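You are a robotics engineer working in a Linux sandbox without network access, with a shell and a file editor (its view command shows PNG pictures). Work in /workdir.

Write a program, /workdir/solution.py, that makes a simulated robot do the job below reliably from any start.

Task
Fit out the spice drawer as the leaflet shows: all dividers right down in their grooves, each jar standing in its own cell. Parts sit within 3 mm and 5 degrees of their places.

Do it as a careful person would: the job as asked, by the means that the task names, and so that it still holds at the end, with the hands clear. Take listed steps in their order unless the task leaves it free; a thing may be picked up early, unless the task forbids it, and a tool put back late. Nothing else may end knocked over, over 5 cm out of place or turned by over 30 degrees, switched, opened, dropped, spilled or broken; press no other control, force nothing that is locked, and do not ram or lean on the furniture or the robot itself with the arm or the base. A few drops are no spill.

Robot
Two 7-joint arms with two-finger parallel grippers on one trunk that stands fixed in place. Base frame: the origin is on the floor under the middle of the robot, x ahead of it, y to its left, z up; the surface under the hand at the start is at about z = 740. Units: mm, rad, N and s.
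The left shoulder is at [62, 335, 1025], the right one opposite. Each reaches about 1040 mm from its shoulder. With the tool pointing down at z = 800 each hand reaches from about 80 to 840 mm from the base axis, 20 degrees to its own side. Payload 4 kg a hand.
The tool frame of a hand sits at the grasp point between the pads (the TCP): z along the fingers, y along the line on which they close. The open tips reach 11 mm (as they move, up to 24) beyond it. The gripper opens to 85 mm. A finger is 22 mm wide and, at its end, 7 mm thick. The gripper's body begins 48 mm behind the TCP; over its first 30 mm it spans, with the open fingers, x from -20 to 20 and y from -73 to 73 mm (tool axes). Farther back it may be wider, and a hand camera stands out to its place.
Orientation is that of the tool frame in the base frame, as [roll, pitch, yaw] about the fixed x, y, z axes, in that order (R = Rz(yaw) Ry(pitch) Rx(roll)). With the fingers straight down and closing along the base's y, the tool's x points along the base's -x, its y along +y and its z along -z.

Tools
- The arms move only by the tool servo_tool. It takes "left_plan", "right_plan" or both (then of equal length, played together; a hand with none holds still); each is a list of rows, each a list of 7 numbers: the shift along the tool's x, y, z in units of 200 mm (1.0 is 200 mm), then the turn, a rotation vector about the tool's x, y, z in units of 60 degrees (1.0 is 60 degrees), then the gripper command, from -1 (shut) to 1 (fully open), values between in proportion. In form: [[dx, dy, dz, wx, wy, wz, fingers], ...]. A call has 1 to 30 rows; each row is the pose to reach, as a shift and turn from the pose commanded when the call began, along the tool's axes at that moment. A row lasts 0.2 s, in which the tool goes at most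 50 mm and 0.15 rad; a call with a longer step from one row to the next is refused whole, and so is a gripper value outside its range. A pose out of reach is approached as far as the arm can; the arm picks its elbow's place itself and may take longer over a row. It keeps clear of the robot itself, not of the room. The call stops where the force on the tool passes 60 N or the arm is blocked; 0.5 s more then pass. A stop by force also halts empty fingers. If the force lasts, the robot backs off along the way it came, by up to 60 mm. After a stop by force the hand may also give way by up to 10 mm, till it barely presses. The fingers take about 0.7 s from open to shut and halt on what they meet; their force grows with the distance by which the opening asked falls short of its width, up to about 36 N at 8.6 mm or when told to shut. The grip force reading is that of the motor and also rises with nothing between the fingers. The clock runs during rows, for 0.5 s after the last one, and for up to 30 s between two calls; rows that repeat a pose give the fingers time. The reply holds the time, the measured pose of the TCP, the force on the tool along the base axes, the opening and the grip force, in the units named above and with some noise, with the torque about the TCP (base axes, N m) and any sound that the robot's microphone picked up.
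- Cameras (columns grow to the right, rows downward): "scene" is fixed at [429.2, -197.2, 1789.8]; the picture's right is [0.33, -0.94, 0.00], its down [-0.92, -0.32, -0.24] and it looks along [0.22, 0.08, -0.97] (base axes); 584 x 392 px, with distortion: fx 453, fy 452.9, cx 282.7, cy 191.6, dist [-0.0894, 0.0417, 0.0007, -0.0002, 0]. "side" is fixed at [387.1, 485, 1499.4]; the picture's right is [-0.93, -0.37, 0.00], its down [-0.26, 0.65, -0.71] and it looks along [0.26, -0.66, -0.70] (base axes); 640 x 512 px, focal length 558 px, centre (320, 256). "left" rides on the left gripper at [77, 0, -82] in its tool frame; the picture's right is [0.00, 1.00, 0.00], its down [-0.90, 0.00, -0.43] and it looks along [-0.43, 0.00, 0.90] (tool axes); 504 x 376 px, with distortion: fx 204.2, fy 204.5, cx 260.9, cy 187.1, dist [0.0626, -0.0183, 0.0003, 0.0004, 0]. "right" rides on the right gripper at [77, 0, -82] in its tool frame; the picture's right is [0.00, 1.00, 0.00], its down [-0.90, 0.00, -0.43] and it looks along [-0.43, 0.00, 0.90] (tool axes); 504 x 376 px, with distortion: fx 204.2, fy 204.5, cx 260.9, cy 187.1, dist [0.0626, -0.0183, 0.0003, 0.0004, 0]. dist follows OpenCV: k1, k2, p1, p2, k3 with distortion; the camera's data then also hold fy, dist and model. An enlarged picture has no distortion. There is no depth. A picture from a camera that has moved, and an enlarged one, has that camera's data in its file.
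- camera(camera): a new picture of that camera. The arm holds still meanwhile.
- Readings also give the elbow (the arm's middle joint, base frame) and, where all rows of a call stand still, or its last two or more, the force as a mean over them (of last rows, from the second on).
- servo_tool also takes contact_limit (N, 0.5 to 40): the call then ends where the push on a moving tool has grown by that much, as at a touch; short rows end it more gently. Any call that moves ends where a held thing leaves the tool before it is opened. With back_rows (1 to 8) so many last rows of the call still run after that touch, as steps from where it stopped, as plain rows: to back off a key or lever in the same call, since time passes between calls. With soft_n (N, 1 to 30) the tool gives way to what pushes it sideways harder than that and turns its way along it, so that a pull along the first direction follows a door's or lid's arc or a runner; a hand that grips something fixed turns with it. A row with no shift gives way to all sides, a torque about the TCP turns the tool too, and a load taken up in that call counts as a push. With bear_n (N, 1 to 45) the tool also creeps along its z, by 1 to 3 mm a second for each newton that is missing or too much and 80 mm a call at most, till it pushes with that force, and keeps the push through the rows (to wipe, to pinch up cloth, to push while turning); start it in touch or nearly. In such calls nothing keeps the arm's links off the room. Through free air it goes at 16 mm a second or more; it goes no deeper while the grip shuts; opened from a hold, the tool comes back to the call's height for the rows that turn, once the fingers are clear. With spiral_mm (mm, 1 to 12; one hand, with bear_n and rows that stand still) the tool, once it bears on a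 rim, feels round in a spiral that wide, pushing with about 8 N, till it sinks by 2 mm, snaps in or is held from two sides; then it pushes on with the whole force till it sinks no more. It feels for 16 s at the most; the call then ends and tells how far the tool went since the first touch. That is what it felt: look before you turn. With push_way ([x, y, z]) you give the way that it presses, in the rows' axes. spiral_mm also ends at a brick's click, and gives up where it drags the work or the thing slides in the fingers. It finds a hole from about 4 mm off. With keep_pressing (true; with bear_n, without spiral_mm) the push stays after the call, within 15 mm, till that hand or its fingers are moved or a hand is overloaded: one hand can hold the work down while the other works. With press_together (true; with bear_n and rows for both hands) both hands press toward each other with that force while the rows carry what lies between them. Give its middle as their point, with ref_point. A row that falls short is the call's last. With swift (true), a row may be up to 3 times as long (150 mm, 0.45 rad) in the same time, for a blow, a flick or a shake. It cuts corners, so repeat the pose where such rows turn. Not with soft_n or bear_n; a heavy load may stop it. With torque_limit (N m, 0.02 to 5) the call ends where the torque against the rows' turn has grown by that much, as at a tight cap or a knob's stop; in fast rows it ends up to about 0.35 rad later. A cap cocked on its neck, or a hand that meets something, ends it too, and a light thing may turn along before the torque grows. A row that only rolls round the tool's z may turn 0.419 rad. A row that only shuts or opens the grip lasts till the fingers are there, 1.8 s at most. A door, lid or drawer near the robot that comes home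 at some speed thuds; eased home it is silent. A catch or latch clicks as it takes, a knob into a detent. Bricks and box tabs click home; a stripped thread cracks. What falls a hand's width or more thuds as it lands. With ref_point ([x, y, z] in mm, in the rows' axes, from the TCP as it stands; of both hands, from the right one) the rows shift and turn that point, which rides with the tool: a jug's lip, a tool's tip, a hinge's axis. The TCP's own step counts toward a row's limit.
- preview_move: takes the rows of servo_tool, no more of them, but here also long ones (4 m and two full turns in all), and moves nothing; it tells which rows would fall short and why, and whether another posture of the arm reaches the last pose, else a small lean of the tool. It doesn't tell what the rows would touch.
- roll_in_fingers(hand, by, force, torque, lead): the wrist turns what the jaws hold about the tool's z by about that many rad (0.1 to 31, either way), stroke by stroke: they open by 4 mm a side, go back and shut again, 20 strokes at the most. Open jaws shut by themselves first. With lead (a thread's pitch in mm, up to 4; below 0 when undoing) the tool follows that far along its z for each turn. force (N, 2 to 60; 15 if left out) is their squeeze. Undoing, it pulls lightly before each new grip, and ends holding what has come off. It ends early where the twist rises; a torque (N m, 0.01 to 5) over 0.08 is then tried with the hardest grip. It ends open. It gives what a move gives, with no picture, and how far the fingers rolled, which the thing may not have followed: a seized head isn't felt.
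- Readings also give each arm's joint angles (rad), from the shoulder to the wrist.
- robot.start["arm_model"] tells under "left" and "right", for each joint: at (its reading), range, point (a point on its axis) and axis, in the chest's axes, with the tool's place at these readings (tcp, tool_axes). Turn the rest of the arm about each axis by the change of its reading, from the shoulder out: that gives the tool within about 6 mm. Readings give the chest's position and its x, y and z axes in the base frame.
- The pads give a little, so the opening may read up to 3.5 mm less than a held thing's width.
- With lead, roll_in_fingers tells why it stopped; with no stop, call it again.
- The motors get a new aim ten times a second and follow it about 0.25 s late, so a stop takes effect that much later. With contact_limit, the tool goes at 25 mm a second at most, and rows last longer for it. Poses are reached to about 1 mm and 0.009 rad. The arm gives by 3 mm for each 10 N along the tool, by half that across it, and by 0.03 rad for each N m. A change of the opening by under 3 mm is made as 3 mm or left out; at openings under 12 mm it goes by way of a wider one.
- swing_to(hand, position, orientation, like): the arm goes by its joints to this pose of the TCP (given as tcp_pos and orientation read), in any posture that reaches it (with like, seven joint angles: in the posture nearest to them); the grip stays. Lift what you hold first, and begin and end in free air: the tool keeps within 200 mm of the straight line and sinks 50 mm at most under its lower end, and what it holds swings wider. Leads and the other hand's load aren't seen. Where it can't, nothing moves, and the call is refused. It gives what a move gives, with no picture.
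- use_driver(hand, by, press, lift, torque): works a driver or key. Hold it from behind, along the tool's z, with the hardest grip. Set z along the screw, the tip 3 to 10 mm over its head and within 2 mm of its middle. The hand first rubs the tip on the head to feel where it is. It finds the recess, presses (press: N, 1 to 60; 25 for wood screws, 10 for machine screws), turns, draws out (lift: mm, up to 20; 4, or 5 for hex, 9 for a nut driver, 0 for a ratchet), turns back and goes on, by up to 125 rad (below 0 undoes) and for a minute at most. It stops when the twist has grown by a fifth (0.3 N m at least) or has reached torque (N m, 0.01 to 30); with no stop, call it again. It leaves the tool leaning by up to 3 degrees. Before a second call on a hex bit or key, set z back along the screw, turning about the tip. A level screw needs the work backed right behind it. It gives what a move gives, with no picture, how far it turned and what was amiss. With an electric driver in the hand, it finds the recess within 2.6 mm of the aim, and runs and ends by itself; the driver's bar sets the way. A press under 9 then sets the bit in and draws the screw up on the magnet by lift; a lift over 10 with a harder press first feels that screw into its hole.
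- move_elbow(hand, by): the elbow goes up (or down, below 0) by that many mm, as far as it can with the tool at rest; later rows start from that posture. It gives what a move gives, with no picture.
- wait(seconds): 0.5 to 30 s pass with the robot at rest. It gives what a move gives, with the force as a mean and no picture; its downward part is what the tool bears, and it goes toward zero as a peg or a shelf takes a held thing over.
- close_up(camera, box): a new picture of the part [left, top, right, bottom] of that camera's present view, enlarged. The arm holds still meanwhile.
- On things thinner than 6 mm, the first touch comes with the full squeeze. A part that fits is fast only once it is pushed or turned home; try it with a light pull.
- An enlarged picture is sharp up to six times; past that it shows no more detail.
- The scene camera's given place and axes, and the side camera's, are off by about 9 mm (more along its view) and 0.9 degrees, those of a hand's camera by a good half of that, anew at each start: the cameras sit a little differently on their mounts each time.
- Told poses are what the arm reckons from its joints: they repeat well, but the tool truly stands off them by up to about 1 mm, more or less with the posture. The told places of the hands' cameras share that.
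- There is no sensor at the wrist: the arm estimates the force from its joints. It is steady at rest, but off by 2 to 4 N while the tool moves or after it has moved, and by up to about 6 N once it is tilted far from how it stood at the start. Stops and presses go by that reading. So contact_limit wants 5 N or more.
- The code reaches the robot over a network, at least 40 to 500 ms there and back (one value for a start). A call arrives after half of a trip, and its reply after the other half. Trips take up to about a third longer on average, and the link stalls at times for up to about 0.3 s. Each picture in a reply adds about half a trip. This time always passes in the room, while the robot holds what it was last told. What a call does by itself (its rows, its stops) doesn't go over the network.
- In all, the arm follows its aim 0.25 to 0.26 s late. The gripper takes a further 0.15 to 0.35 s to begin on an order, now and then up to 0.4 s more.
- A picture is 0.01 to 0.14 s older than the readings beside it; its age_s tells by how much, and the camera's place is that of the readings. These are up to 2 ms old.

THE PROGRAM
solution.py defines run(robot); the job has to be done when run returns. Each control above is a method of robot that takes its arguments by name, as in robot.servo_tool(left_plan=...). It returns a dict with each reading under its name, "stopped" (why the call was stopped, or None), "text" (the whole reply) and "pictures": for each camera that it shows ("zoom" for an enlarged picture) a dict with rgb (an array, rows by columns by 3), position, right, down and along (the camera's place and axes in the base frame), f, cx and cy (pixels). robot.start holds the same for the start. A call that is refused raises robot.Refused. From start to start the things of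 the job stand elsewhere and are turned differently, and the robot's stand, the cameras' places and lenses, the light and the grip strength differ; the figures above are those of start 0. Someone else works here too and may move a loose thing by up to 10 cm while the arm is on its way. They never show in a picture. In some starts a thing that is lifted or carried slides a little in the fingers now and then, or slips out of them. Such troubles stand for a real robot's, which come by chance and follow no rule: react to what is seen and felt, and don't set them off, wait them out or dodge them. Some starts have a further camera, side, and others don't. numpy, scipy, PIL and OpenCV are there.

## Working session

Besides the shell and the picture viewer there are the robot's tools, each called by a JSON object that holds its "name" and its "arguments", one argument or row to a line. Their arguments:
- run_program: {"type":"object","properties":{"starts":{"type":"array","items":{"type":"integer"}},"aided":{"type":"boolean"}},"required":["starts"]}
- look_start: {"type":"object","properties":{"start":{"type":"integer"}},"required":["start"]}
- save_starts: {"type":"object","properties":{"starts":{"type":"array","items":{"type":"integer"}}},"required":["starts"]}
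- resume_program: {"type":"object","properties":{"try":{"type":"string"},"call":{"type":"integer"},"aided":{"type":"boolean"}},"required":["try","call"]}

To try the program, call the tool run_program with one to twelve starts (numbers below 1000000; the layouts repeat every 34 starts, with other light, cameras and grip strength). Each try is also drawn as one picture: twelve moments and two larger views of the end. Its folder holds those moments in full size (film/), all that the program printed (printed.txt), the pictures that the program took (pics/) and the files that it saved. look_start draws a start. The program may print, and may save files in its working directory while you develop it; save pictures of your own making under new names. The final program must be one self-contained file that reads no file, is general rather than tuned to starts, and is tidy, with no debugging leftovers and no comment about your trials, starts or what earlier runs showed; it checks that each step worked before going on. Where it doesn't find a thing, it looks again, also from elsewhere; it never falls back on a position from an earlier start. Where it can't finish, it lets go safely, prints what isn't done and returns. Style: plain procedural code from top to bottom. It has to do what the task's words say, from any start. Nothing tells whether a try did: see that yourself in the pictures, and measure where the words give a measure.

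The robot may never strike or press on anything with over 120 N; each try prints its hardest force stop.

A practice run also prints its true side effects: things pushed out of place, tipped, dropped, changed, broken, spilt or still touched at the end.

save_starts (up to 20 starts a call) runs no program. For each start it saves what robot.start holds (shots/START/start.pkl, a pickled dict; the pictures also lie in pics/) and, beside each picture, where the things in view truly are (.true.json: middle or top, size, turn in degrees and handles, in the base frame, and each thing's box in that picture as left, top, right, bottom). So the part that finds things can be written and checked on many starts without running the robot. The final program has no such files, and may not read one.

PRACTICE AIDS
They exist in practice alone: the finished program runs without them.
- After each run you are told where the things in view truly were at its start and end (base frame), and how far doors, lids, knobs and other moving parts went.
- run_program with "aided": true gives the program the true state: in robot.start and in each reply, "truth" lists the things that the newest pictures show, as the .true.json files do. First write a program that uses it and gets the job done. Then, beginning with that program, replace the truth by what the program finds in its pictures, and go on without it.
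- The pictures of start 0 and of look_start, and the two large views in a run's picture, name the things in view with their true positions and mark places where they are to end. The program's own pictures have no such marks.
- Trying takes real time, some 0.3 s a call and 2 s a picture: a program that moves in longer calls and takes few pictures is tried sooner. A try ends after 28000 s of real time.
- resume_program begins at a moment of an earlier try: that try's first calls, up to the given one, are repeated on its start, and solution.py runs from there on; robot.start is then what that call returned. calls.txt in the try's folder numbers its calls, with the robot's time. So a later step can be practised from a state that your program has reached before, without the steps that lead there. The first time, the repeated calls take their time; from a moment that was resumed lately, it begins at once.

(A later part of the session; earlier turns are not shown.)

```bash
cd /workdir && cat src/c_move.py src/d_find.py
```

```text
# ---------------------------------------------------------------- moving

def told_pose(job, hand):
    pose = frame(job["now"][hand + "_tcp_pos"])
    pose[:3, :3] = Rotation.from_euler("xyz", job["now"][hand + "_orientation"]).as_matrix()
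    return pose


def width_of(job, hand):
    return job["now"][hand + "_gripper_width"]


def play(job, hand, poses, **options):
    """One call of servo_tool through these poses. Returns why it stopped, or None."""
    rows = []
    for pose in poses:
        step = inverse(job["aim"][hand]) @ pose
        row = [*step[:3, 3] / 200, *turn_of(step) / (np.pi / 3), 2 * job["jaws"][hand] / OPEN - 1]
        rows.append([float(value) for value in row])
    job["now"] = job["robot"].servo_tool(**{hand + "_plan": rows}, **options)
    distance, angle = gap_between(told_pose(job, hand), poses[-1])
    astray = distance > 20 or angle > 0.1 or "out of reach" in job["now"]["text"]
    stopped = job["now"]["stopped"] or ("the arm fell short" if astray else None)
    job["aim"][hand] = told_pose(job, hand) if stopped else poses[-1]
    dbg_move(job, hand, poses, options)  #DBG
    return stopped


def try_move(job, hand, *targets, step=35.0, **options):
    """Moves straight from target to target, `step` mm a row. Returns why it stopped early, or None."""
    poses = [job["aim"][hand]]
    for target in targets:
        start = poses[-1]
        distance, angle = gap_between(start, target)
        turn, count = turn_of(inverse(start) @ target), int(max(distance / step, angle / 0.12)) + 1
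        for share in np.arange(1, count + 1) / count:
            poses.append(frame(share * (target[:3, 3] - start[:3, 3])) @ start @ frame(turn=share * turn))
    for first in range(1, len(poses), 28):
        stopped = play(job, hand, poses[first:first + 28], **options)
        if stopped:
            return stopped
    return None


def move(job, hand, *targets, **options):
    stopped = try_move(job, hand, *targets, **options)
    if stopped:
        raise Setback(f"the {hand} hand did not get through its move ({stopped})")


def set_jaws(job, hand, opening):
    job["jaws"][hand] = opening
    play(job, hand, [job["aim"][hand]] * 3)


def settle(job, hand, target, points=((0, 0, 0),)):
    """Goes to a pose close by, in free air, and takes out what the arm misses it by at these points of the tool."""
    for _ in range(4):
        move(job, hand, target, step=10)
        if (np.abs(apply(inverse(target) @ told_pose(job, hand), points) - points) < (1.3, 0.7, 1.8)).all():
            break
        job["aim"][hand] = told_pose(job, hand)


def wrist_distance(hand, pose):
    return np.linalg.norm(pose[..., :3, 3] - WRIST_TO_TCP * pose[..., :3, 2] - SHOULDER[hand], axis=-1)


def reachable(hand, pose, lift=0.0):
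    return abs(yaw_of(pose)) < MAX_HEADING and wrist_distance(hand, raised(pose, lift)) < WRIST_REACH


def within_reach(hand, pose):
    """The pose, drawn level toward the shoulder as far as the arm needs."""
    for _ in range(100):
        if wrist_distance(hand, pose) <= WRIST_REACH:
            break
        way = (SHOULDER[hand] - pose[:3, 3] + WRIST_TO_TCP * pose[:3, 2]) * (1, 1, 0)
        pose = frame(4 * way / np.linalg.norm(way)) @ pose
    return pose


def travel(job, hand, target, hanging=25.0):
    """Goes up, over and down to the target, with what hangs below the TCP clear of the kit.

    The heading never passes the robot's own side, where the last wrist joint has its stop.
    """
    start = job["aim"][hand]
    first, last = angles_of(start), angles_of(target)
    if abs(first[0]) > 2.4:
        first[0] = -SIDE[hand] * np.sign(job["now"][hand + "_joint angles"][6]) * np.pi + wrap(first[0] - np.pi)
    low, high = (np.maximum(pose[:3, 3], (-np.inf, -np.inf, CLEAR_Z + hanging)) for pose in (start, target))
    count = 2 + int(np.abs(last - first).max() / 0.5 + np.linalg.norm(high - low) / 200)
    path = [within_reach(hand, hand_pose(low + share * (high - low), *(first + share * (last - first))))
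            for share in np.linspace(0, 1, count)]
    move(job, hand, *path, target)


def go_empty(job, hand, target):
    distance, angle = gap_between(job["aim"][hand], target)
    if distance > 25 or angle > 0.1:
        job["jaws"][hand] = OPEN
        travel(job, hand, target)


def park(job, hand):
    """Takes a hand out to its own side, out of the other's way and of the scene camera's view."""
    go_empty(job, hand, hand_pose((400, SIDE[hand] * 620, 1050), SIDE[hand] * 0.3, 0.1))


def viewing_pose(hand, point, heading, lean, distance, dip=0.3):
    """A pose in which the hand's camera has the point `dip` rad from the tool's z toward the fingers."""
    pose = hand_pose((0, 0, 0), heading, lean)
    target = apply(pose, np.array([77 - distance * np.sin(dip), 0, -82 + distance * np.cos(dip)]))
    return within_reach(hand, frame(point - target) @ pose)


def watch(job, hand):
    """Stands a hand off at its own side, from where its camera looks slantwise at what is held over the drawer."""
    heading = -SIDE[hand] + np.clip(wrap(yaw_of(job["drawer"]), np.pi / 2), -0.15, 0.15)
    go_empty(job, hand, viewing_pose(hand, apply(job["drawer"], (0, 0, WALL_TOP + 20)), heading, 0.85, 560, 0.0))


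# ---------------------------------------------------------------- finding things

def look(job, camera, around=None, radius=0.0):
    """A new view from a camera, enlarged to what lies within `radius` mm of the point `around` if that is given."""
    if around is None:
        reply = job["robot"].camera(camera=camera)
    else:
        lens = job["lens"][camera]
        carrier = told_pose(job, camera) if camera in HANDS else np.eye(4)
        lens = {**lens, "pose": carrier @ lens["pose"] @ job["mount"][camera]}
        size = np.array(lens["inside"].shape[::-1])
        half = size * min(0.5, radius * lens["f"][0] / np.linalg.norm(around - lens["pose"][:3, 3]) / size[0])
        middle = np.clip(project(lens, around), half, size - half)
        reply = job["robot"].close_up(camera=camera, box=[int(value) for value in (*middle - half, *middle + half)])
    picture = reply["pictures"][camera if around is None else "zoom"]
    dbg_pic(job, camera, picture, reply)  #DBG
    hands = [part for hand in HANDS for part in gripper_boxes(told_pose(job, hand), width_of(job, hand))]
    return make_view(picture, job["mount"][camera], hands)


def see_drawer(job, view, slack=(10, 10, 2, 0.005, 0.005, 0.05), boxes=()):
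    """The drawer's pose in a view, or None: first where it was last, then around there, then anywhere."""
    model, last = drawer_model(job["fitted"]), job["drawer"]
    fits = [(None, 0.0)] if last is None else fits_among([view], model, [last], slack, boxes)
    near = grid(spread(30, 6), spread(30, 6), spread(slack[2], 6), 0, 0, spread(0.06, 0.03))
    anywhere = grid(np.arange(400, 900, 12), spread(400, 12), MAT_Z, 0, 0, spread(np.pi, 0.087))
    for poses, step, enough in ([] if last is None else [(last @ near, 6, 0.9)]) + [(anywhere, 12, 0.7)]:
        if max(merit for _, merit in fits) < enough:
            found = search([view], model, poses, np.array([0.7, 0.7, 0.05 * slack[2], 0, 0, 0.004]) * step, step)
            fits += fits_among([view], model, found, slack, boxes)
    pose, merit = max(fits, key=lambda fit: fit[1])
    dbg_drawer(job, pose, merit)  #DBG
    return pose if merit > 0.6 else None


def align_to_drawer(job, view, boxes=()):
    """Corrects a distant view's camera pose so that it has the drawer where that is known to be."""
    seen = see_drawer(job, view, (15, 15, 15, 0.01, 0.01, 0.05), boxes)
    if seen is None or gap_between(seen, job["drawer"])[0] > 60:
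        return False
    view["pose"] = job["drawer"] @ inverse(seen) @ view["pose"]
    return True


def level(drawer):
    x, y, rim = apply(drawer, (0, 0, WALL_TOP))
    return upright(x, y, np.clip(rim - WALL_TOP, MAT_Z - 2.5, MAT_Z + 2.5), yaw_of(drawer))


def over_drawer(job):
    return apply(job["drawer"], (0, 0, WALL_TOP))


def find_drawer(job):
    """Finds the drawer roughly with the scene camera or, failing that, from above with either hand."""
    for camera in ("scene", *HANDS):
        for hand in HANDS:
            park(job, hand)
        if camera in HANDS:
            go_empty(job, camera, viewing_pose(camera, np.array([650, 0, MAT_Z]), 0, 0.5, 420))
        seen = see_drawer(job, look(job, camera), (15, 15, 15, 0.01, 0.01, 0.05))
        if seen is not None:
            job["drawer"] = level(seen)
            return
    raise Setback("the drawer is not to be seen")


def measure_drawer(job, hand):
    """Takes the drawer's pose from close above it. Returns the view."""
    go_empty(job, hand, viewing_pose(hand, over_drawer(job), 0, 0.4, 240))
    view = look(job, hand)
    seen = see_drawer(job, view)
    if seen is None:
        raise Setback("the drawer is not where it was")
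    job["drawer"] = level(seen)
    return view


def calibrate(job, hand):
    """Finds how a hand's camera sits on its mount, from several views of the drawer."""
    views, poses, model = [], [], drawer_model(job["fitted"])
    park(job, OTHER[hand])
    for heading, lean, distance in ((0, 25, 260), (80, 5, 190), (-10, 0, 190), (-100, 15, 200), (-60, 40, 200)):
        heading, lean = np.radians([SIDE[hand] * heading, lean])
        go_empty(job, hand, viewing_pose(hand, over_drawer(job), heading, lean, distance))
        view = look(job, hand)
        seen = see_drawer(job, view, (15, 15, 6, 0.012, 0.012, 0.05))
        if seen is not None:
            views.append(view)
            poses.append(seen)
            job["drawer"] = level(seen)
    if len(views) < 4:
        raise Setback(f"the {hand} camera does not see the drawer well")
    mount, drawer, miss = solve_mount(views, poses, model, job["drawer"])
    dbg("mount", hand, six(mount), six(drawer), miss)  #DBG
    if miss > 1.0:
        raise Setback(f"the views of the {hand} camera do not agree")
    job["mount"][hand], job["drawer"] = mount, level(drawer)
    job["calibrated"].add(hand)


def things_about(job, but=None):
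    """All known parts as (kind, pose), without the loose one at `but`."""
    return ([(kind, job["drawer"] @ place) for kind, place in job["fitted"]]
            + [(kind, pose) for kind, pose in job["loose"] if pose is not but])


def missing_kinds(job):
    kinds = [kind for kind in KINDS for _ in places_of(kind)]
    for kind, _ in things_about(job):
        kinds.remove(kind)
    return kinds


def body_points(kind, pose):
    """Points well inside a part."""
    if kind in JARS:
        return apply(pose, [(0, 0, z) for z in range(-75, -10, 15)])
    return apply(pose, list(product(np.linspace(-0.45, 0.45, 19) * LENGTH[kind], [0], (-10, -24, -38))))


def note_standing(job, views, middle):
    """Adds the parts that the views show standing on the mat, around `middle`, to the loose ones."""
    hidden = drawer_boxes(job["drawer"])
    for kind in dict.fromkeys(missing_kinds(job)):
        model, top = model_of(kind), job["drawer"][2, 3] + height_of(kind)
        step, turns = (7, 0) if kind in JARS else (9, spread(np.pi / 2, 0.07))
        poses = grid(middle[0] + spread(220, step), middle[1] + spread(220, step), top, 0, 0, turns)
        outside = np.abs(apply(inverse(job["drawer"]), poses[:, :3, 3])[:, :2]) > (HALF_U + 20, HALF_V + 20)
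        wander = np.array([15 if kind in LENGTH else 6, 6, 1, 0, 0, 0.04])
        found = search(views, model, poses[outside.any(1)], wander, step, keep=3 * len(places_of(kind)))
        for pose, merit in fits_among(views, model, found, (4, 4, 2, 0.03, 0.005, 0.03), hidden):
            free = clearance(body_points(kind, pose), things_about(job), job["drawer"]) > 11
            if kind in missing_kinds(job) and merit > 0.65 and free:
                job["loose"].append((kind, pose))
                dbg_part(job, "found", kind, pose, merit)  #DBG
            elif free and merit > 0.45: dbg_part(job, "   not", kind, pose, merit)  #DBG


def survey(job):
    """Finds the loose parts: with the scene camera, then, while some are missing, from above with the hands."""
    job["loose"] = []
    for hand in HANDS:
        park(job, hand)
    view = look(job, "scene", over_drawer(job), 400)
    if align_to_drawer(job, view):
        job["mount"]["scene"] = inverse(view["told"]) @ view["pose"]
    sides = {hand: over_drawer(job) + (0, SIDE[hand] * 290, -40) for hand in HANDS}
    for hand in HANDS:
        if missing_kinds(job):
            note_standing(job, look(job, "scene", sides[hand], 330), sides[hand])
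    for hand in HANDS:
        if missing_kinds(job):
            go_empty(job, hand, viewing_pose(hand, sides[hand], 0, 0.4, 300))
            note_standing(job, look(job, hand), sides[hand])
            park(job, hand)


def look_closely(job, hand, part):
    """Measures a loose part, and those that stand by it, with the hand's camera. Returns the part's new pose."""
    view, hidden, found = look(job, hand), drawer_boxes(job["drawer"]), None
    for index, (kind, pose) in enumerate(job["loose"]):
        if pose is part or kind in JARS and gap_between(pose, part)[0] < 130:
            model = model_of(kind)
            guesses = search([view], model, pose @ grid(spread(9, 3), spread(9, 3), 0, 0, 0, spread(0.03, 0.015)),
                             np.array([3, 2, 0, 0, 0, 0.01]), 3, keep=4)
            boxes = hidden + [part_box(*other) for other in things_about(job, pose) if other[0] not in JARS]
            seen, share = best_fit([view], model, guesses, (4, 4, 0.7, 0.003, 0.003, 0.02), boxes)
            dbg_part(job, "close" if pose is part else "  by", kind, seen, share)  #DBG
            if share > 0.5 and kind_by_colour(view, kind, seen) == kind:
                job["loose"][index] = kind, at_height(seen, pose[2, 3])
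                found = job["loose"][index][1] if pose is part else found
    if found is None:
        raise Setback("a part is not where it was")
    return found


def measure_held(job, hand):
    """Measures the drawer, and how the part sits in the fingers over it, with the cameras of both hands."""
    (kind, held), tool = job["held"], told_pose(job, hand)
    own, hidden = look(job, hand), [part_box(kind, tool @ held)]
    drawer = see_drawer(job, own, boxes=hidden)
    if drawer is None:
        raise Setback("the drawer is not where it was")
    job["drawer"] = level(drawer)
    watch(job, OTHER[hand])
    slantwise = look(job, OTHER[hand], (over_drawer(job) + middle_of(kind, tool @ held)) / 2, 250)
    if not align_to_drawer(job, slantwise, hidden):
        raise Setback("the other hand does not see the drawer")
    views, model = [own, slantwise], model_of(kind)
    hidden = drawer_boxes(job["drawer"]) + [part_box(*thing) for thing in things_about(job)]
    pads = frame(apply(inverse(held), (0, 0, 10)))
    slips = pads @ grid(spread(12, 4), 0, np.arange(-24, 9, 4), 0, spread(0.6, 0.035), 0) @ inverse(pads)
    guesses = search(views, model, tool @ held @ slips, np.array([3, 0.5, 3, 0, 0.02, 0.004]), 4, keep=6)
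    slack = (3, 1, 3, 0.003, 0.03, 0.008)
    kept, moved = fit_pose(views, model, tool @ held, slack, hidden), best_fit(views, model, guesses, slack, hidden)
    pose, share = moved if moved[1] > kept[1] + 0.03 else kept
    dbg_held(job, hand, kind, tool @ held, pose, kept[1], moved[1])  #DBG
    if share < 0.45:
        raise Setback("it is not clear how the part sits in the fingers")
    job["held"] = kind, inverse(tool) @ pose
    return pose
```

```bash
cd /workdir && cat src/e_plan.py src/g_job.py
```

```text
# ---------------------------------------------------------------- planning

@lru_cache
def grips_on(kind):
    """Ways to hold a part from above, the best first, each as its cost and the tool's pose in the part's frame."""
    offsets = {"long": {0: 0, -54: 9, 54: 9, -27: 7, 27: 7, -76: 18, 76: 18},
               "short": {27: 0, -27: 2, -81: 18, 81: 18}}.get(kind, {0: 0})
    sinks = {19: 0, 13: 5} if kind in JARS else {24: 0, 16: 5, 11: 14}
    leans = {10: 9, 15: 4, 20: 0, 25: 3, 30: 8, 35: 15, 40: 23, 45: 33}
    grips = []
    for lean, sink, offset in product(leans, sinks, offsets):
        angle = np.radians(lean)
        tips = hand_pose((offset + sink * np.tan(angle) / 2, 0, -sink), 0, angle)
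        grips.append((leans[lean] + sinks[sink] + offsets[offset],
                      tips @ frame((0, 0, -tip_depth(width_across(kind))))))
    return sorted(grips, key=lambda grip: grip[0])


def turns_of(kind):
    """The turns about its upright that leave a part's shape as it is."""
    return grid(0, 0, 0, 0, 0, np.radians(np.arange(0, 360, 15 if kind in JARS else 180)))


def best_turn(hand, kind, grip, poses, parts, drawer, opened_by):
    """The cost and the one of a part's equal poses in which a grip suits the hand best, or None."""
    tools = poses @ grip
    points = np.concatenate([gripper_points(width_across(kind) + more) for more in (0, opened_by)])
    lift = max(CLEAR_Z + height_of(kind) - poses[0, 2, 3], 20)
    costs = 0.02 * wrist_distance(hand, tools) + np.abs(yaw_of(tools))
    best = None
    for index in np.argsort(costs):
        if reachable(hand, tools[index], lift) and (best is None or costs[index] < best[0]):
            room = clearance(apply(tools[index], points), parts, drawer)
            cost = costs[index] + 4 * max(0, 5.5 - room)
            if room > 1.5 and (best is None or cost < best[0]):
                best = cost, poses[index]
    return best


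def plan_fit(job, kind, part, place, hands=HANDS):
    """The easiest way to take a part to its place, or None."""
    drawer, others, best = job["drawer"], things_about(job, part), None
    starts, seats = part @ turns_of(kind), drawer @ place @ turns_of(kind)
    for (cost, grip), hand in product(grips_on(kind), hands):
        across = SIDE[hand] * (part - drawer)[1, 3] < -60
        cost += 12 * across
        if best is None or cost + 20 < best["cost"]:
            put = best_turn(hand, kind, grip, seats, others, drawer, 8)
            pick = put and best_turn(hand, kind, grip, starts, others, drawer, PICK_PLAY)
            if pick and (best is None or cost + put[0] + pick[0] < best["cost"]):
                best = {"cost": cost + put[0] + pick[0], "hand": hand, "across": across, "kind": kind, "grip": grip,
                        "part": part, "pick": pick[1], "goal": inverse(drawer) @ put[1]}
    return best


def plan_step(job, kind, place):
    """The easiest way to fill a place with any loose part of its kind, or None."""
    plans = [plan_fit(job, kind, part, place) for name, part in job["loose"] if name == kind]
    return min(filter(None, plans), key=lambda plan: plan["cost"], default=None)


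def steps_left(job):
    """The places that are still empty, in the leaflet's order."""
    return [(kind, place) for kind in KINDS for place in places_of(kind)
            if not any(name == kind and np.allclose(seat, place) for name, seat in job["fitted"])]


def cost_of_rest(job):
    """The cost of the hardest step that is left, and much more for each step that can't be done."""
    job, costs, hopeless = {**job, "fitted": list(job["fitted"])}, [0], 0
    for kind, place in steps_left(job):
        plan = plan_step(job, kind, place)
        hopeless += plan is None
        if plan:
            costs.append(plan["cost"])
            job["loose"] = [(name, pose) for name, pose in job["loose"] if pose is not plan["part"]]
            job["fitted"].append((kind, place))
    return max(costs) + 100 * hopeless


def drawer_outline(drawer):
    along = np.linspace(-1, 1, 13)
    points = [*product(along * (HALF_U + WALL), [HALF_V + WALL]), *product((-HALF_U - WALL, HALF_U + WALL), along * HALF_V),
              *product(along * PANEL_HALF, (PANEL_BACK, PANEL_FRONT)), (0, PANEL_FRONT - 22)]
    return apply(drawer, [(x, y, 45) for x, y in points])


def plan_drawer(job):
    """Where the drawer should stand for the rest of the job: as it is, or nearer the robot and between the racks."""
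    cost, best = cost_of_rest(job), job["drawer"]
    for distance in range(0, 136, 15):
        if cost < 50 + 0.1 * distance:
            break
        stands = [frame((-distance, aside, 0)) @ job["drawer"] for aside in (0, -10, 10, -20, 20, -30, 30)]
        stand = max(stands, key=lambda pose: min(clearance(drawer_outline(pose), job["loose"]), 32))
        if gap_between(stand, job["drawer"])[0] > 12 and stand[0, 3] > job["home"][0, 3] - 140:
            trial = cost_of_rest({**job, "drawer": stand}) + 6 + 0.1 * distance
            if trial < cost:
                cost, best = trial, stand
    return best


# ---------------------------------------------------------------- the drawer

def plan_push(job, way):
    """The hand, its pose and its opening with which two fingers against a wall slide the drawer along `way`."""
    sides = [job["drawer"] @ upright(0, 0, WALL_TOP - 15, quarter * np.pi / 2) for quarter in range(4)]
    ahead = int(np.argmax([side[:3, 0] @ way for side in sides]))
    behind = (ahead + 2) % 4
    inner, opening = (HALF_V, OPEN) if ahead % 2 else (HALF_U, 52.0)
    outer = -PANEL_FRONT if behind == 3 else inner + WALL
    options = []
    for hand, face, lean, flip in product(HANDS, (inner, -outer), (0, 0.15, 0.3), (0, np.pi)):
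        pose = sides[ahead] @ hand_pose((face - 11 - 15 * lean - PUSH_GAP, 0, 0), flip, lean)
        pose = pose @ frame((0, 0, -tip_depth(opening)))
        ends = pose, frame(way) @ pose
        room = min(clearance(apply(pose, gripper_points(opening)), things_about(job), job["drawer"]),
                   clearance(apply(ends[1], gripper_points(opening)), job["loose"]))
        if room > 3 and all(reachable(hand, end, 40) for end in ends):
            options.append((wrist_distance(hand, pose) + 400 * lean + 100 * (face < 0), hand, pose, opening))
    if not options:
        raise Setback("no hand can slide the drawer")
    return min(options, key=lambda option: option[0])[1:] + (sides[ahead][:3, 0],)


def slide_drawer(job, stand, tolerance):
    """Slides the drawer over the mat to within `tolerance` of a stand."""
    for _ in range(5):
        way = (stand - job["drawer"])[:3, 3] * (1, 1, 0)
        if np.linalg.norm(way) < tolerance:
            return
        hand, pose, opening, ahead = plan_push(job, way)
        along = way @ ahead * ahead
        aside = (way - along) * min(1, 0.3 * np.linalg.norm(along) / (np.linalg.norm(way - along) + 1e-6))
        park(job, OTHER[hand])
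        before = job["drawer"]
        measure_drawer(job, hand)
        if gap_between(before, job["drawer"])[0] < 4:
            go_empty(job, hand, raised(pose, 40))
            set_jaws(job, hand, opening)
            if not try_move(job, hand, pose, step=10, contact_limit=10):
                touching = frame((PUSH_GAP + 1) * ahead) @ pose
                try_move(job, hand, touching, frame(along + aside) @ touching, step=5, contact_limit=30)
                move(job, hand, frame(-5 * ahead) @ told_pose(job, hand))
                job["drawer"] = frame((told_pose(job, hand) - pose)[:3, 3] * (1, 1, 0)) @ job["drawer"]
            move(job, hand, within_reach(hand, raised(job["aim"][hand], 60)), step=15)
            measure_drawer(job, hand)
    raise Setback("the drawer does not slide to where it should")


# ---------------------------------------------------------------- fitting a part

def is_holding(job, hand):
    return job["held"] is not None and -3.6 < width_of(job, hand) - width_across(job["held"][0]) < 3


def pick_up(job, plan, place):
    """Takes a loose part and lifts it clear. Returns the plan as it is after a close look at the part."""
    hand, kind = plan["hand"], plan["kind"]
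    (park if plan["across"] else watch)(job, OTHER[hand])
    go_empty(job, hand, within_reach(hand, raised(plan["pick"] @ plan["grip"], 110)))
    plan = plan_fit(job, kind, look_closely(job, hand, plan["part"]), place, [hand])
    if plan is None:
        raise Setback("there is no room to take the part")
    tool = plan["pick"] @ plan["grip"]
    dbg_plan(job, plan)  #DBG
    go_empty(job, hand, within_reach(hand, raised(tool, 110)))
    set_jaws(job, hand, width_across(kind) + PICK_PLAY)
    settle(job, hand, raised(tool, 45))
    part = look_closely(job, hand, plan["part"])
    if gap_between(part, plan["part"])[0] > 8:
        raise Setback("the part has moved")
    tool = frame((part - plan["part"])[:3, 3]) @ tool
    move(job, hand, tool, step=10, contact_limit=10)
    set_jaws(job, hand, 0)
    shift = (inverse(told_pose(job, hand)) @ tool)[:3, 3] * (1, 0, 1)
    job["held"], job["holder"], job["taken_from"] = (kind, frame(shift) @ inverse(plan["grip"])), hand, plan["pick"]
    if not is_holding(job, hand):
        raise Setback("the fingers have missed the part")
    job["loose"] = [(name, pose) for name, pose in job["loose"] if pose is not part]
    move(job, hand, raised(tool, 25), step=12)
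    return plan


def seat_for(job, hand, goal):
    """The hand's pose at which the part, as it now sits in the fingers, is home."""
    kind, held = job["held"]
    seat = job["drawer"] @ goal @ inverse(held)
    room = clearance(apply(seat, gripper_points(width_across(kind))), things_about(job), job["drawer"])
    if room < -1 or abs(yaw_of(seat)) > MAX_HEADING + 0.5 or wrist_distance(hand, raised(seat, ENTRY)) > WRIST_REACH + 12:
        raise Setback("the part cannot be put in as it is held")
    return seat


def line_up(job, hand, goal):
    """Brings the held part exactly over its place, just above the drawer's rim."""
    kind, was_close = job["held"][0], False
    ends = [(end * LENGTH.get(kind, 0) / 2, 0, -height_of(kind)) for end in (-1, 1)]
    for _ in range(6):
        pose = measure_held(job, hand)
        seat = seat_for(job, hand, goal)
        miss = np.abs(apply(inverse(job["drawer"] @ goal) @ pose, ends) - ends)
        job["aim"][hand] = told_pose(job, hand)
        if miss[:, :2].max() > 8:
            high = raised(seat, CLEAR_Z - MAT_Z - FLOOR)
            move(job, hand, raised(job["aim"][hand], max(0, CLEAR_Z - apply(pose, ends)[:, 2].min())), high, step=20)
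            was_close = False
            continue
        settle(job, hand, raised(seat, ENTRY + 7), apply(job["held"][1], ends))
        if was_close:
            return
        was_close = True
    raise Setback("the part does not come to rest over its place")


def press_home(job, hand, seat):
    """Pushes the held part down until it bears. Returns whether it is then home."""
    for aside in (0, 0, 1, -1):
        across = frame(aside * seat[:3, 1])
        try_move(job, hand, across @ raised(seat, -9), step=5, contact_limit=13)
        short_by = (told_pose(job, hand) - seat)[2, 3]
        dbg("  pressed", short_by)  #DBG
        if short_by < 2.5 or not is_holding(job, hand):
            break
    return short_by < 3.5 and is_holding(job, hand)


def put_in(job, hand, goal):
    """Lowers the held part into its place, checking that it has entered before it is pushed on."""
    kind = job["held"][0]
    for _ in range(4):
        line_up(job, hand, goal)
        try_move(job, hand, raised(job["aim"][hand], -19 if kind in LENGTH else -27), step=2.5, contact_limit=20)
        pose = measure_held(job, hand)
        offset = inverse(job["drawer"] @ goal) @ pose
        dbg("  mouth", six(offset))  #DBG
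        if offset[2, 3] < ENTRY - 4 and np.linalg.norm(offset[:2, 3]) < 4 and offset[2, 2] > np.cos(0.035):
            job["aim"][hand] = told_pose(job, hand)
            seat = seat_for(job, hand, goal)
            if press_home(job, hand, seat):
                return
        rise = job["drawer"][2, 3] + FLOOR + ENTRY + 25 - (told_pose(job, hand) @ job["held"][1])[2, 3] + height_of(kind)
        move(job, hand, raised(told_pose(job, hand), rise), step=10)
    raise Setback("the part does not go home")


def let_go(job, hand):
    """Opens the jaws a little and draws them up off the part."""
    move(job, hand, raised(told_pose(job, hand), 0.5))
    set_jaws(job, hand, width_of(job, hand) + 9)
    job["held"] = None
    move(job, hand, raised(job["aim"][hand], 40), step=15)


def misfit(job, views, kind, place):
    """How far a part is from its place in these views, in mm at its worst end; infinite if it doesn't show there."""
    model, want = model_of(kind), job["drawer"] @ place
    model["edges"] = model["edges"][model["edges"][:, 0, 2] > (-25 if kind in JARS else -1)]
    hidden = drawer_boxes(job["drawer"]) + [part_box(name, job["drawer"] @ seat) for name, seat in job["fitted"]
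                                            if not np.allclose(seat, place)]
    slack = (2, 2, 3, 0.003, 0.003, 0.003) if kind in JARS else (0.5, 0.5, 3, 0.003, 0.02, 0.003)
    pose, share = fit_pose(views, model, want, slack, hidden)
    ends = [(end * LENGTH.get(kind, 0) / 2, 0, 0) for end in (-1, 1)]
    off = np.abs(apply(inverse(want) @ pose, ends) - ends).max()
    dbg("  misfit", kind, six(inverse(want) @ pose), share, [kind_by_colour(v, kind, pose) for v in views])  #DBG
    return off if share > 0.5 and any(kind_by_colour(view, kind, pose) == kind for view in views) else np.inf


def drawer_views(job, hand):
    """Two views of the drawer and what is in it: from above by this hand, and slantwise by the other."""
    watch(job, OTHER[hand])
    views = [measure_drawer(job, hand), look(job, OTHER[hand], over_drawer(job), 230)]
    if not align_to_drawer(job, views[1]):
        raise Setback("the other hand does not see the drawer")
    return views


def fit_part(job, kind, place):
    """Fills one place with a loose part of its kind."""
    plan = plan_step(job, kind, place)
    if plan is None:
        raise Setback(f"no {kind} part can be taken to its place")
    job["tag"] = "pick " + kind  #DBG
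    plan = pick_up(job, plan, place)
    hand = plan["hand"]
    seat = seat_for(job, hand, plan["goal"])
    hanging = (seat - job["drawer"] @ place)[2, 3] + height_of(kind)
    job["tag"] = "held " + kind  #DBG
    travel(job, hand, at_height(seat, CLEAR_Z + hanging), hanging)
    put_in(job, hand, plan["goal"])
    let_go(job, hand)
    job["tag"] = "after " + kind  #DBG
    if misfit(job, drawer_views(job, hand), kind, place) > 4:
        raise Setback(f"the {kind} part does not sit in its place")
    job["fitted"].append((kind, place))
    dbg_seated(job, kind, place)  #DBG


def new_job(robot):
    job = {"robot": robot, "now": robot.start, "jaws": dict.fromkeys(HANDS, OPEN), "drawer": None, "home": None,
           "mount": dict.fromkeys((*HANDS, "scene"), np.eye(4)), "calibrated": set(), "fitted": [], "loose": [],
           "held": None, "lens": {camera: make_view(robot.start["pictures"][camera]) for camera in (*HANDS, "scene")}}
    job["aim"] = {hand: told_pose(job, hand) for hand in HANDS}
    for hand in HANDS:
        job["lens"][hand]["pose"] = inverse(job["aim"][hand]) @ job["lens"][hand]["pose"]
    return job
```

```bash
cd /workdir && cat dev/dbg.py dev/run2.py dev/run3.py dev/lib.py dev/ed.py dev/t_survey.py dev/logv.py dev/lastpics.py sh.sh; ls runs
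```

```text
import pickle
LOG, SEEN = [], {}
def dbg(*a):
    print(*[np.round(x, 2).tolist() if isinstance(x, (np.ndarray, float, np.floating)) else x for x in a])
def six(p):
    return np.r_[p[:3, 3], np.degrees(turn_of(p))]
def dbg_move(job, hand, poses, options):
    r = job["now"]; p = told_pose(job, hand); e = inverse(poses[-1]) @ p
    extra = {k: v for k, v in r.items() if k not in job["robot"].start and "joints allow" not in k and "mean force" not in k and "stopped" not in k and k not in ("pictures", "truth")}
    dbg("   mv", hand[0], r["time"], np.round(p[:3, 3], 1), "hlc", np.round(np.degrees(angles_of(p))).astype(int), "err", np.round(p[:3, 3] - poses[-1][:3, 3], 1), np.round(turn_of(e) * 1000).astype(int), "F", r[hand + "_contact_force"], "w", r[hand + "_gripper_width"], "q", np.round(r[hand + "_joint angles"], 1), options.get("contact_limit", ""), (r["stopped"] or "")[:70], str(extra or "")[:200])
    if "truth" in r: job["truth"] = r["truth"]; dbg_track(job)
def dbg_pic(job, camera, picture, reply):
    if "truth" in reply: job["truth"] = reply["truth"]; dbg_track(job)
    LOG.append(dict(camera=camera, pic=picture, time=job["now"]["time"], tag=job.get("tag"), truth=reply.get("truth"), mount=job["mount"].get(camera), tool={h: told_pose(job, h) for h in HANDS}, width={h: width_of(job, h) for h in HANDS}, drawer=job.get("drawer"), fitted=list(job["fitted"]), loose=list(job["loose"]), held=job.get("held"), holder=job.get("holder")))
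    print("   pic", len(LOG) - 1, camera, job.get("tag"))
def dbg_dump():
    pickle.dump(LOG, open("log.pkl", "wb"))
def true_near(job, kind, c):
    ts = [t for t in job.get("truth") or [] if t["name"].startswith(kind)]
    return min(ts, key=lambda t: np.linalg.norm(t["centre"] - c), default=None)
def true_err(job, kind, pose):
    t = true_near(job, kind, middle_of(kind, pose))
    if t is None: return ""
    return "true " + str(np.round((t["centre"] - middle_of(kind, pose)) @ pose[:3, :3], 1).tolist()) + f" tilt {t['tilt']}"
def dbg_drawer(job, pose, share):
    if pose is None: return dbg("  drawer none")
    t = [t for t in job.get("truth") or [] if t["name"] == "spice drawer"]
    err = six(inverse(upright(*t[0]["centre"][:2], MAT_Z, np.radians(t[0]["yaw"])) @ frame((0, 20, 0))) @ pose) if t else ""
    dbg("  drawer", share, "vs last", np.round(six(inverse(job["drawer"]) @ pose), 1) if job["drawer"] is not None else "", "vs true", np.round(err, 1) if t else "")
def dbg_part(job, what, kind, pose, share):
    dbg(" ", what, kind, np.round(six(pose), 1), share, true_err(job, kind, pose))
def dbg_held(job, hand, kind, was, pose, kept, moved):
    dbg("  held", kind, "change", np.round(six(inverse(was) @ pose), 1), kept, moved, true_err(job, kind, pose))
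def dbg_plan(job, plan):
    dbg("==", plan["kind"], plan["hand"], "cost", plan["cost"], "tips", np.round(apply(plan["grip"], (0, 0, tip_depth(width_across(plan["kind"]))))), "lean", round(np.degrees(angles_of(plan["grip"])[1])))
def dbg_seated(job, kind, place):
    dbg("SEATED", kind, job["now"]["time"], true_err(job, kind, job["drawer"] @ place))
def dbg_track(job):
    held = job.get("held")
    for t in job["truth"]:
        c = np.array(t["centre"], float)
        if held and t["name"].startswith(held[0]):
            want = told_pose(job, job["holder"]) @ held[1] @ frame((0, 0, -height_of(held[0]) / 2))
            if np.linalg.norm(want[:3, 3] - c) < 30:
                d = apply(inverse(want), c); tilt = np.degrees(np.arccos(min(1, want[2, 2])))
                if np.linalg.norm(d) > 3.5 or abs(t["tilt"] - tilt) > 2: dbg("   !INHAND", t["name"], np.round(d, 1), "tilt", t["tilt"])
                SEEN.setdefault(t["name"], []).append(c)
                continue
        old = SEEN.setdefault(t["name"], [])
        if not any(np.linalg.norm(o - c) < 3.5 for o in old):
            if old and (("divider" not in t["name"]) or len(old) >= (3 if "long" in t["name"] else 4)): dbg("   !CHANGED", t["name"], t["centre"], "yaw", t["yaw"], "tilt", t["tilt"], t["foot_top_z"], "from", min(old, key=lambda o: np.linalg.norm(o - c)))
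            old.append(c)

def true_loose(job):
    job["loose"] = []
    for t in job["truth0"]:
        kind = t["name"].split()[0]
        if kind in KINDS:
            job["loose"].append((kind, upright(*t["centre"][:2], MAT_Z + height_of(kind), np.radians(t["yaw"]))))


def run(robot):
    job = new_job(robot)
    job["truth"] = job["truth0"] = robot.start.get("truth")
    try:
        job["tag"] = "find"; find_drawer(job)
        job["tag"] = "calib"
        for hand in HANDS: calibrate(job, hand)
        job["home"] = job["drawer"]
        job["tag"] = "survey"; survey(job)
        dbg("missing", missing_kinds(job))
        job["truth0"] = look_truth(job)
        true_loose(job)
        dbg("missing", missing_kinds(job))
        job["tag"] = "slide"; stand = plan_drawer(job); dbg("STAND", (stand - job["drawer"])[:2, 3]); slide_drawer(job, stand, 8)
        setbacks = 0
        while steps_left(job):
            fit_part(job, *steps_left(job)[0])
        job["tag"] = "back"
        if gap_between(job["home"], job["drawer"])[0] > 35: slide_drawer(job, job["home"], 25)
        for hand in HANDS: park(job, hand)
        print("DONE")
    except Setback as e:
        print("TROUBLE", job["now"]["time"], job["tag"], e)
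        if not (job["held"] and is_holding(job, job["holder"])):
            job["held"] = None; job["tag"] = "drop"
            for hand in sorted(HANDS, key=lambda h: job["aim"][h][2, 3]): try_move(job, hand, within_reach(hand, raised(job["aim"][hand], 60))); park(job, hand)
            look(job, "scene", over_drawer(job), 500)
        print([t for t in job["truth"] or [] if t["tilt"]])
    finally:
        dbg_dump(); print(" " * 3000)

def look_truth(job):
    look(job, "scene")
    return job["truth"]

def run(robot):
    job = new_job(robot)
    job["truth"] = job["truth0"] = robot.start.get("truth")
    try:
        for hand, like in (("left", [-0.4, 0.3, 0.4, 1.6, 0, 1.4, 0]), ("right", [-0.4, 0.3, 0.4, 1.6, 0, 1.4, 0])):
            pose = hand_pose((400, SIDE[hand] * 620, 1050), SIDE[hand] * 0.3, 0.1)
            like = [-0.4, 0.3, 0.2, 1.6, 0, 1.4, 0]
            job["now"] = robot.swing_to(hand=hand, position=pose[:3, 3].tolist(), orientation=Rotation.from_matrix(pose[:3, :3]).as_euler("xyz").tolist(), like=like)
            job["aim"][hand] = told_pose(job, hand); dbg_move(job, hand, [pose], {})
        job["tag"] = "find"; find_drawer(job)
        job["tag"] = "calib"
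        for hand in HANDS: calibrate(job, hand)
        job["tag"] = "survey"
        for hand in HANDS:
            park(job, OTHER[hand])
            point = over_drawer(job) + (0, SIDE[hand] * 290, -40)
            for heading, lean in ((-0.9, 0.7), (0, 0.25), (0.9, 0.7)):
                go_empty(job, hand, viewing_pose(hand, point, SIDE[hand] * heading, lean, 300, 0.2))
                look(job, hand); look(job, hand, point, 250)
        print("DONE")
    except Setback as e:
        print("TROUBLE", job["now"]["time"], job["tag"], e)
    finally:
        dbg_dump(); print(" " * 3000)
import sys,pickle,time,glob,json
sys.path.insert(0,'/workdir/dev')
src=''.join(open(f).read() for f in sorted(glob.glob('/workdir/src/*.py')))
exec(compile(src,'SRC','exec')); exec(open('/workdir/dev/dbg.py').read())
from mont import mont
from truth import things
np.set_printoptions(precision=2,suppress=True,linewidth=200)
def tdrawer(ts):
    t=[t for t in ts if t['name']=='spice drawer'][0]
    return upright(*t['centre'][:2],MAT_Z,np.radians(t['yaw']))@frame((0,20,0))
def draw(view,items,scale=2):
    im=cv2.resize(np.clip(view['image'],0,255).astype(np.uint8)[:,:,::-1],None,fx=scale,fy=scale,interpolation=cv2.INTER_CUBIC).copy()
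    for model,pose,col in items:
        spin,seen=facing(view,model,pose[None]); p=apply(pose@spin[0],model['edges'][seen[0],0])
        p=p[in_sight(view,p,[(pose@a,b,c) for a,b,c in model['boxes']])]
        for x,y in (project(view,p)+0.5)*scale-0.5: cv2.circle(im,(int(round(x)),int(round(y))),1 if scale>1 else 0,col,-1)
    return im
def load(run): return pickle.load(open(f'/workdir/runs/{run}/log.pkl','rb'))
def view_of(e):
    hands=[p for h in HANDS for p in gripper_boxes(e['tool'][h],e['width'][h])]
    return make_view(e['pic'],e['mount'],hands)
def tparts(ts):
    return [(t['name'].split()[0],upright(*t['centre'][:2],t['centre'][2]+height_of(t['name'].split()[0])/2,np.radians(t['yaw']))) for t in ts if t['name'].split()[0] in KINDS and t['tilt']<2]
def crop(view,im,pt,r,scale):
    x,y=((project(view,pt)+0.5)*scale).astype(int); im=np.pad(im,((r,r),(r,r),(0,0))); x=np.clip(x,0,im.shape[1]-2*r); y=np.clip(y,0,im.shape[0]-2*r)
    return im[y:y+2*r,x:x+2*r]
def sub(p,a,b):
    p='/workdir/'+p; s=open(p).read(); assert a in s,(p,a); open(p,'w').write(s.replace(a,b))
def between(p,a,b,new):
    p='/workdir/'+p; s=open(p).read(); i=s.index(a); j=s.index(b,i) if b else len(s); open(p,'w').write(s[:i]+new+s[j:])
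from lib import *
import lib
ims=[]; zoom=int(sys.argv[1])
for run in sys.argv[2:]:
    run=run.split('/')[-1]; L=load(run); print('==',run)
    idx=[i for i,e in enumerate(L) if e['tag']=='survey']
    if len(idx)<12: continue
    e=L[idx[0]]
    job=dict(drawer=raised(e['drawer'],-1),fitted=e['fitted'],loose=[],truth=L[0]['truth'])
    out=[]
    lib.dbg_part=lambda job,what,kind,pose,merit: out.append(f"{'' if what=='found' else 'NOT '}{kind[:2]} {merit:.2f} {np.abs((true_near(job,kind,middle_of(kind,pose))['centre']-middle_of(kind,pose))[:2]).max():.1f}")
    t=time.time()
    for k,hand in enumerate(HANDS):
        vs=[view_of(L[i]) for i in idx[6*k+zoom:6*k+6:2]]; n=len(job['loose'])
        note_standing(job,vs,over_drawer(job)+(0,SIDE[hand]*290,-40))
    print(' | '.join(out),'missing',missing_kinds(job),round(time.time()-t))
import sys,pickle,cv2,numpy as np
sys.path.insert(0,'/workdir/dev'); from mont import mont
run=sys.argv[1]; L=pickle.load(open(f'/workdir/runs/{run}/log.pkl','rb'))
if len(sys.argv)==2:
    print([(i,e['camera'][0],e['tag']) for i,e in enumerate(L)]); sys.exit()
ims=[]
for i in sys.argv[3:]:
    e=L[int(i)]; im=e['pic']['rgb'][:,:,::-1].copy(); cv2.putText(im,f"{i} {e['tag']}",(3,14),0,0.5,(0,255,255),1); ims.append(im)
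mont(ims,int(sys.argv[2]),'/workdir/tmp/a.png')
import sys,pickle,cv2,numpy as np
sys.path.insert(0,'/workdir/dev'); from mont import mont
ims=[]
for a in sys.argv[2:]:
    run,*idx=a.split(':'); L=pickle.load(open(f'/workdir/runs/{run}/log.pkl','rb'))
    for i in idx:
        e=L[int(i)]; im=e['pic']['rgb'][:,:,::-1].copy(); cv2.putText(im,f"{run} {int(i)%len(L)} {e['tag']}",(3,14),0,0.5,(0,255,255),1); ims.append(im)
mont(ims,int(sys.argv[1]),'/workdir/tmp/a.png')
#!/bin/sh
grep -v "^ *$" /workdir/runs/$1/printed.txt | grep -vE "^   (pic|mv)" | sed 's/, /,/g' | cut -c1-${2:-150}
003_start1
004_start1
005_start20
006_start20
007_start20
008_start20
009_start20
010_start0
010_start10
010_start19
010_start2
010_start5
010_start9
011_start14
012_start11
012_start12
012_start13
012_start15
012_start16
012_start17
012_start18
012_start3
012_start4
012_start6
012_start7
012_start8
013_start12
013_start21
013_start22
013_start23
013_start24
013_start25
013_start26
013_start27
013_start28
013_start29
013_start3
013_start6
```

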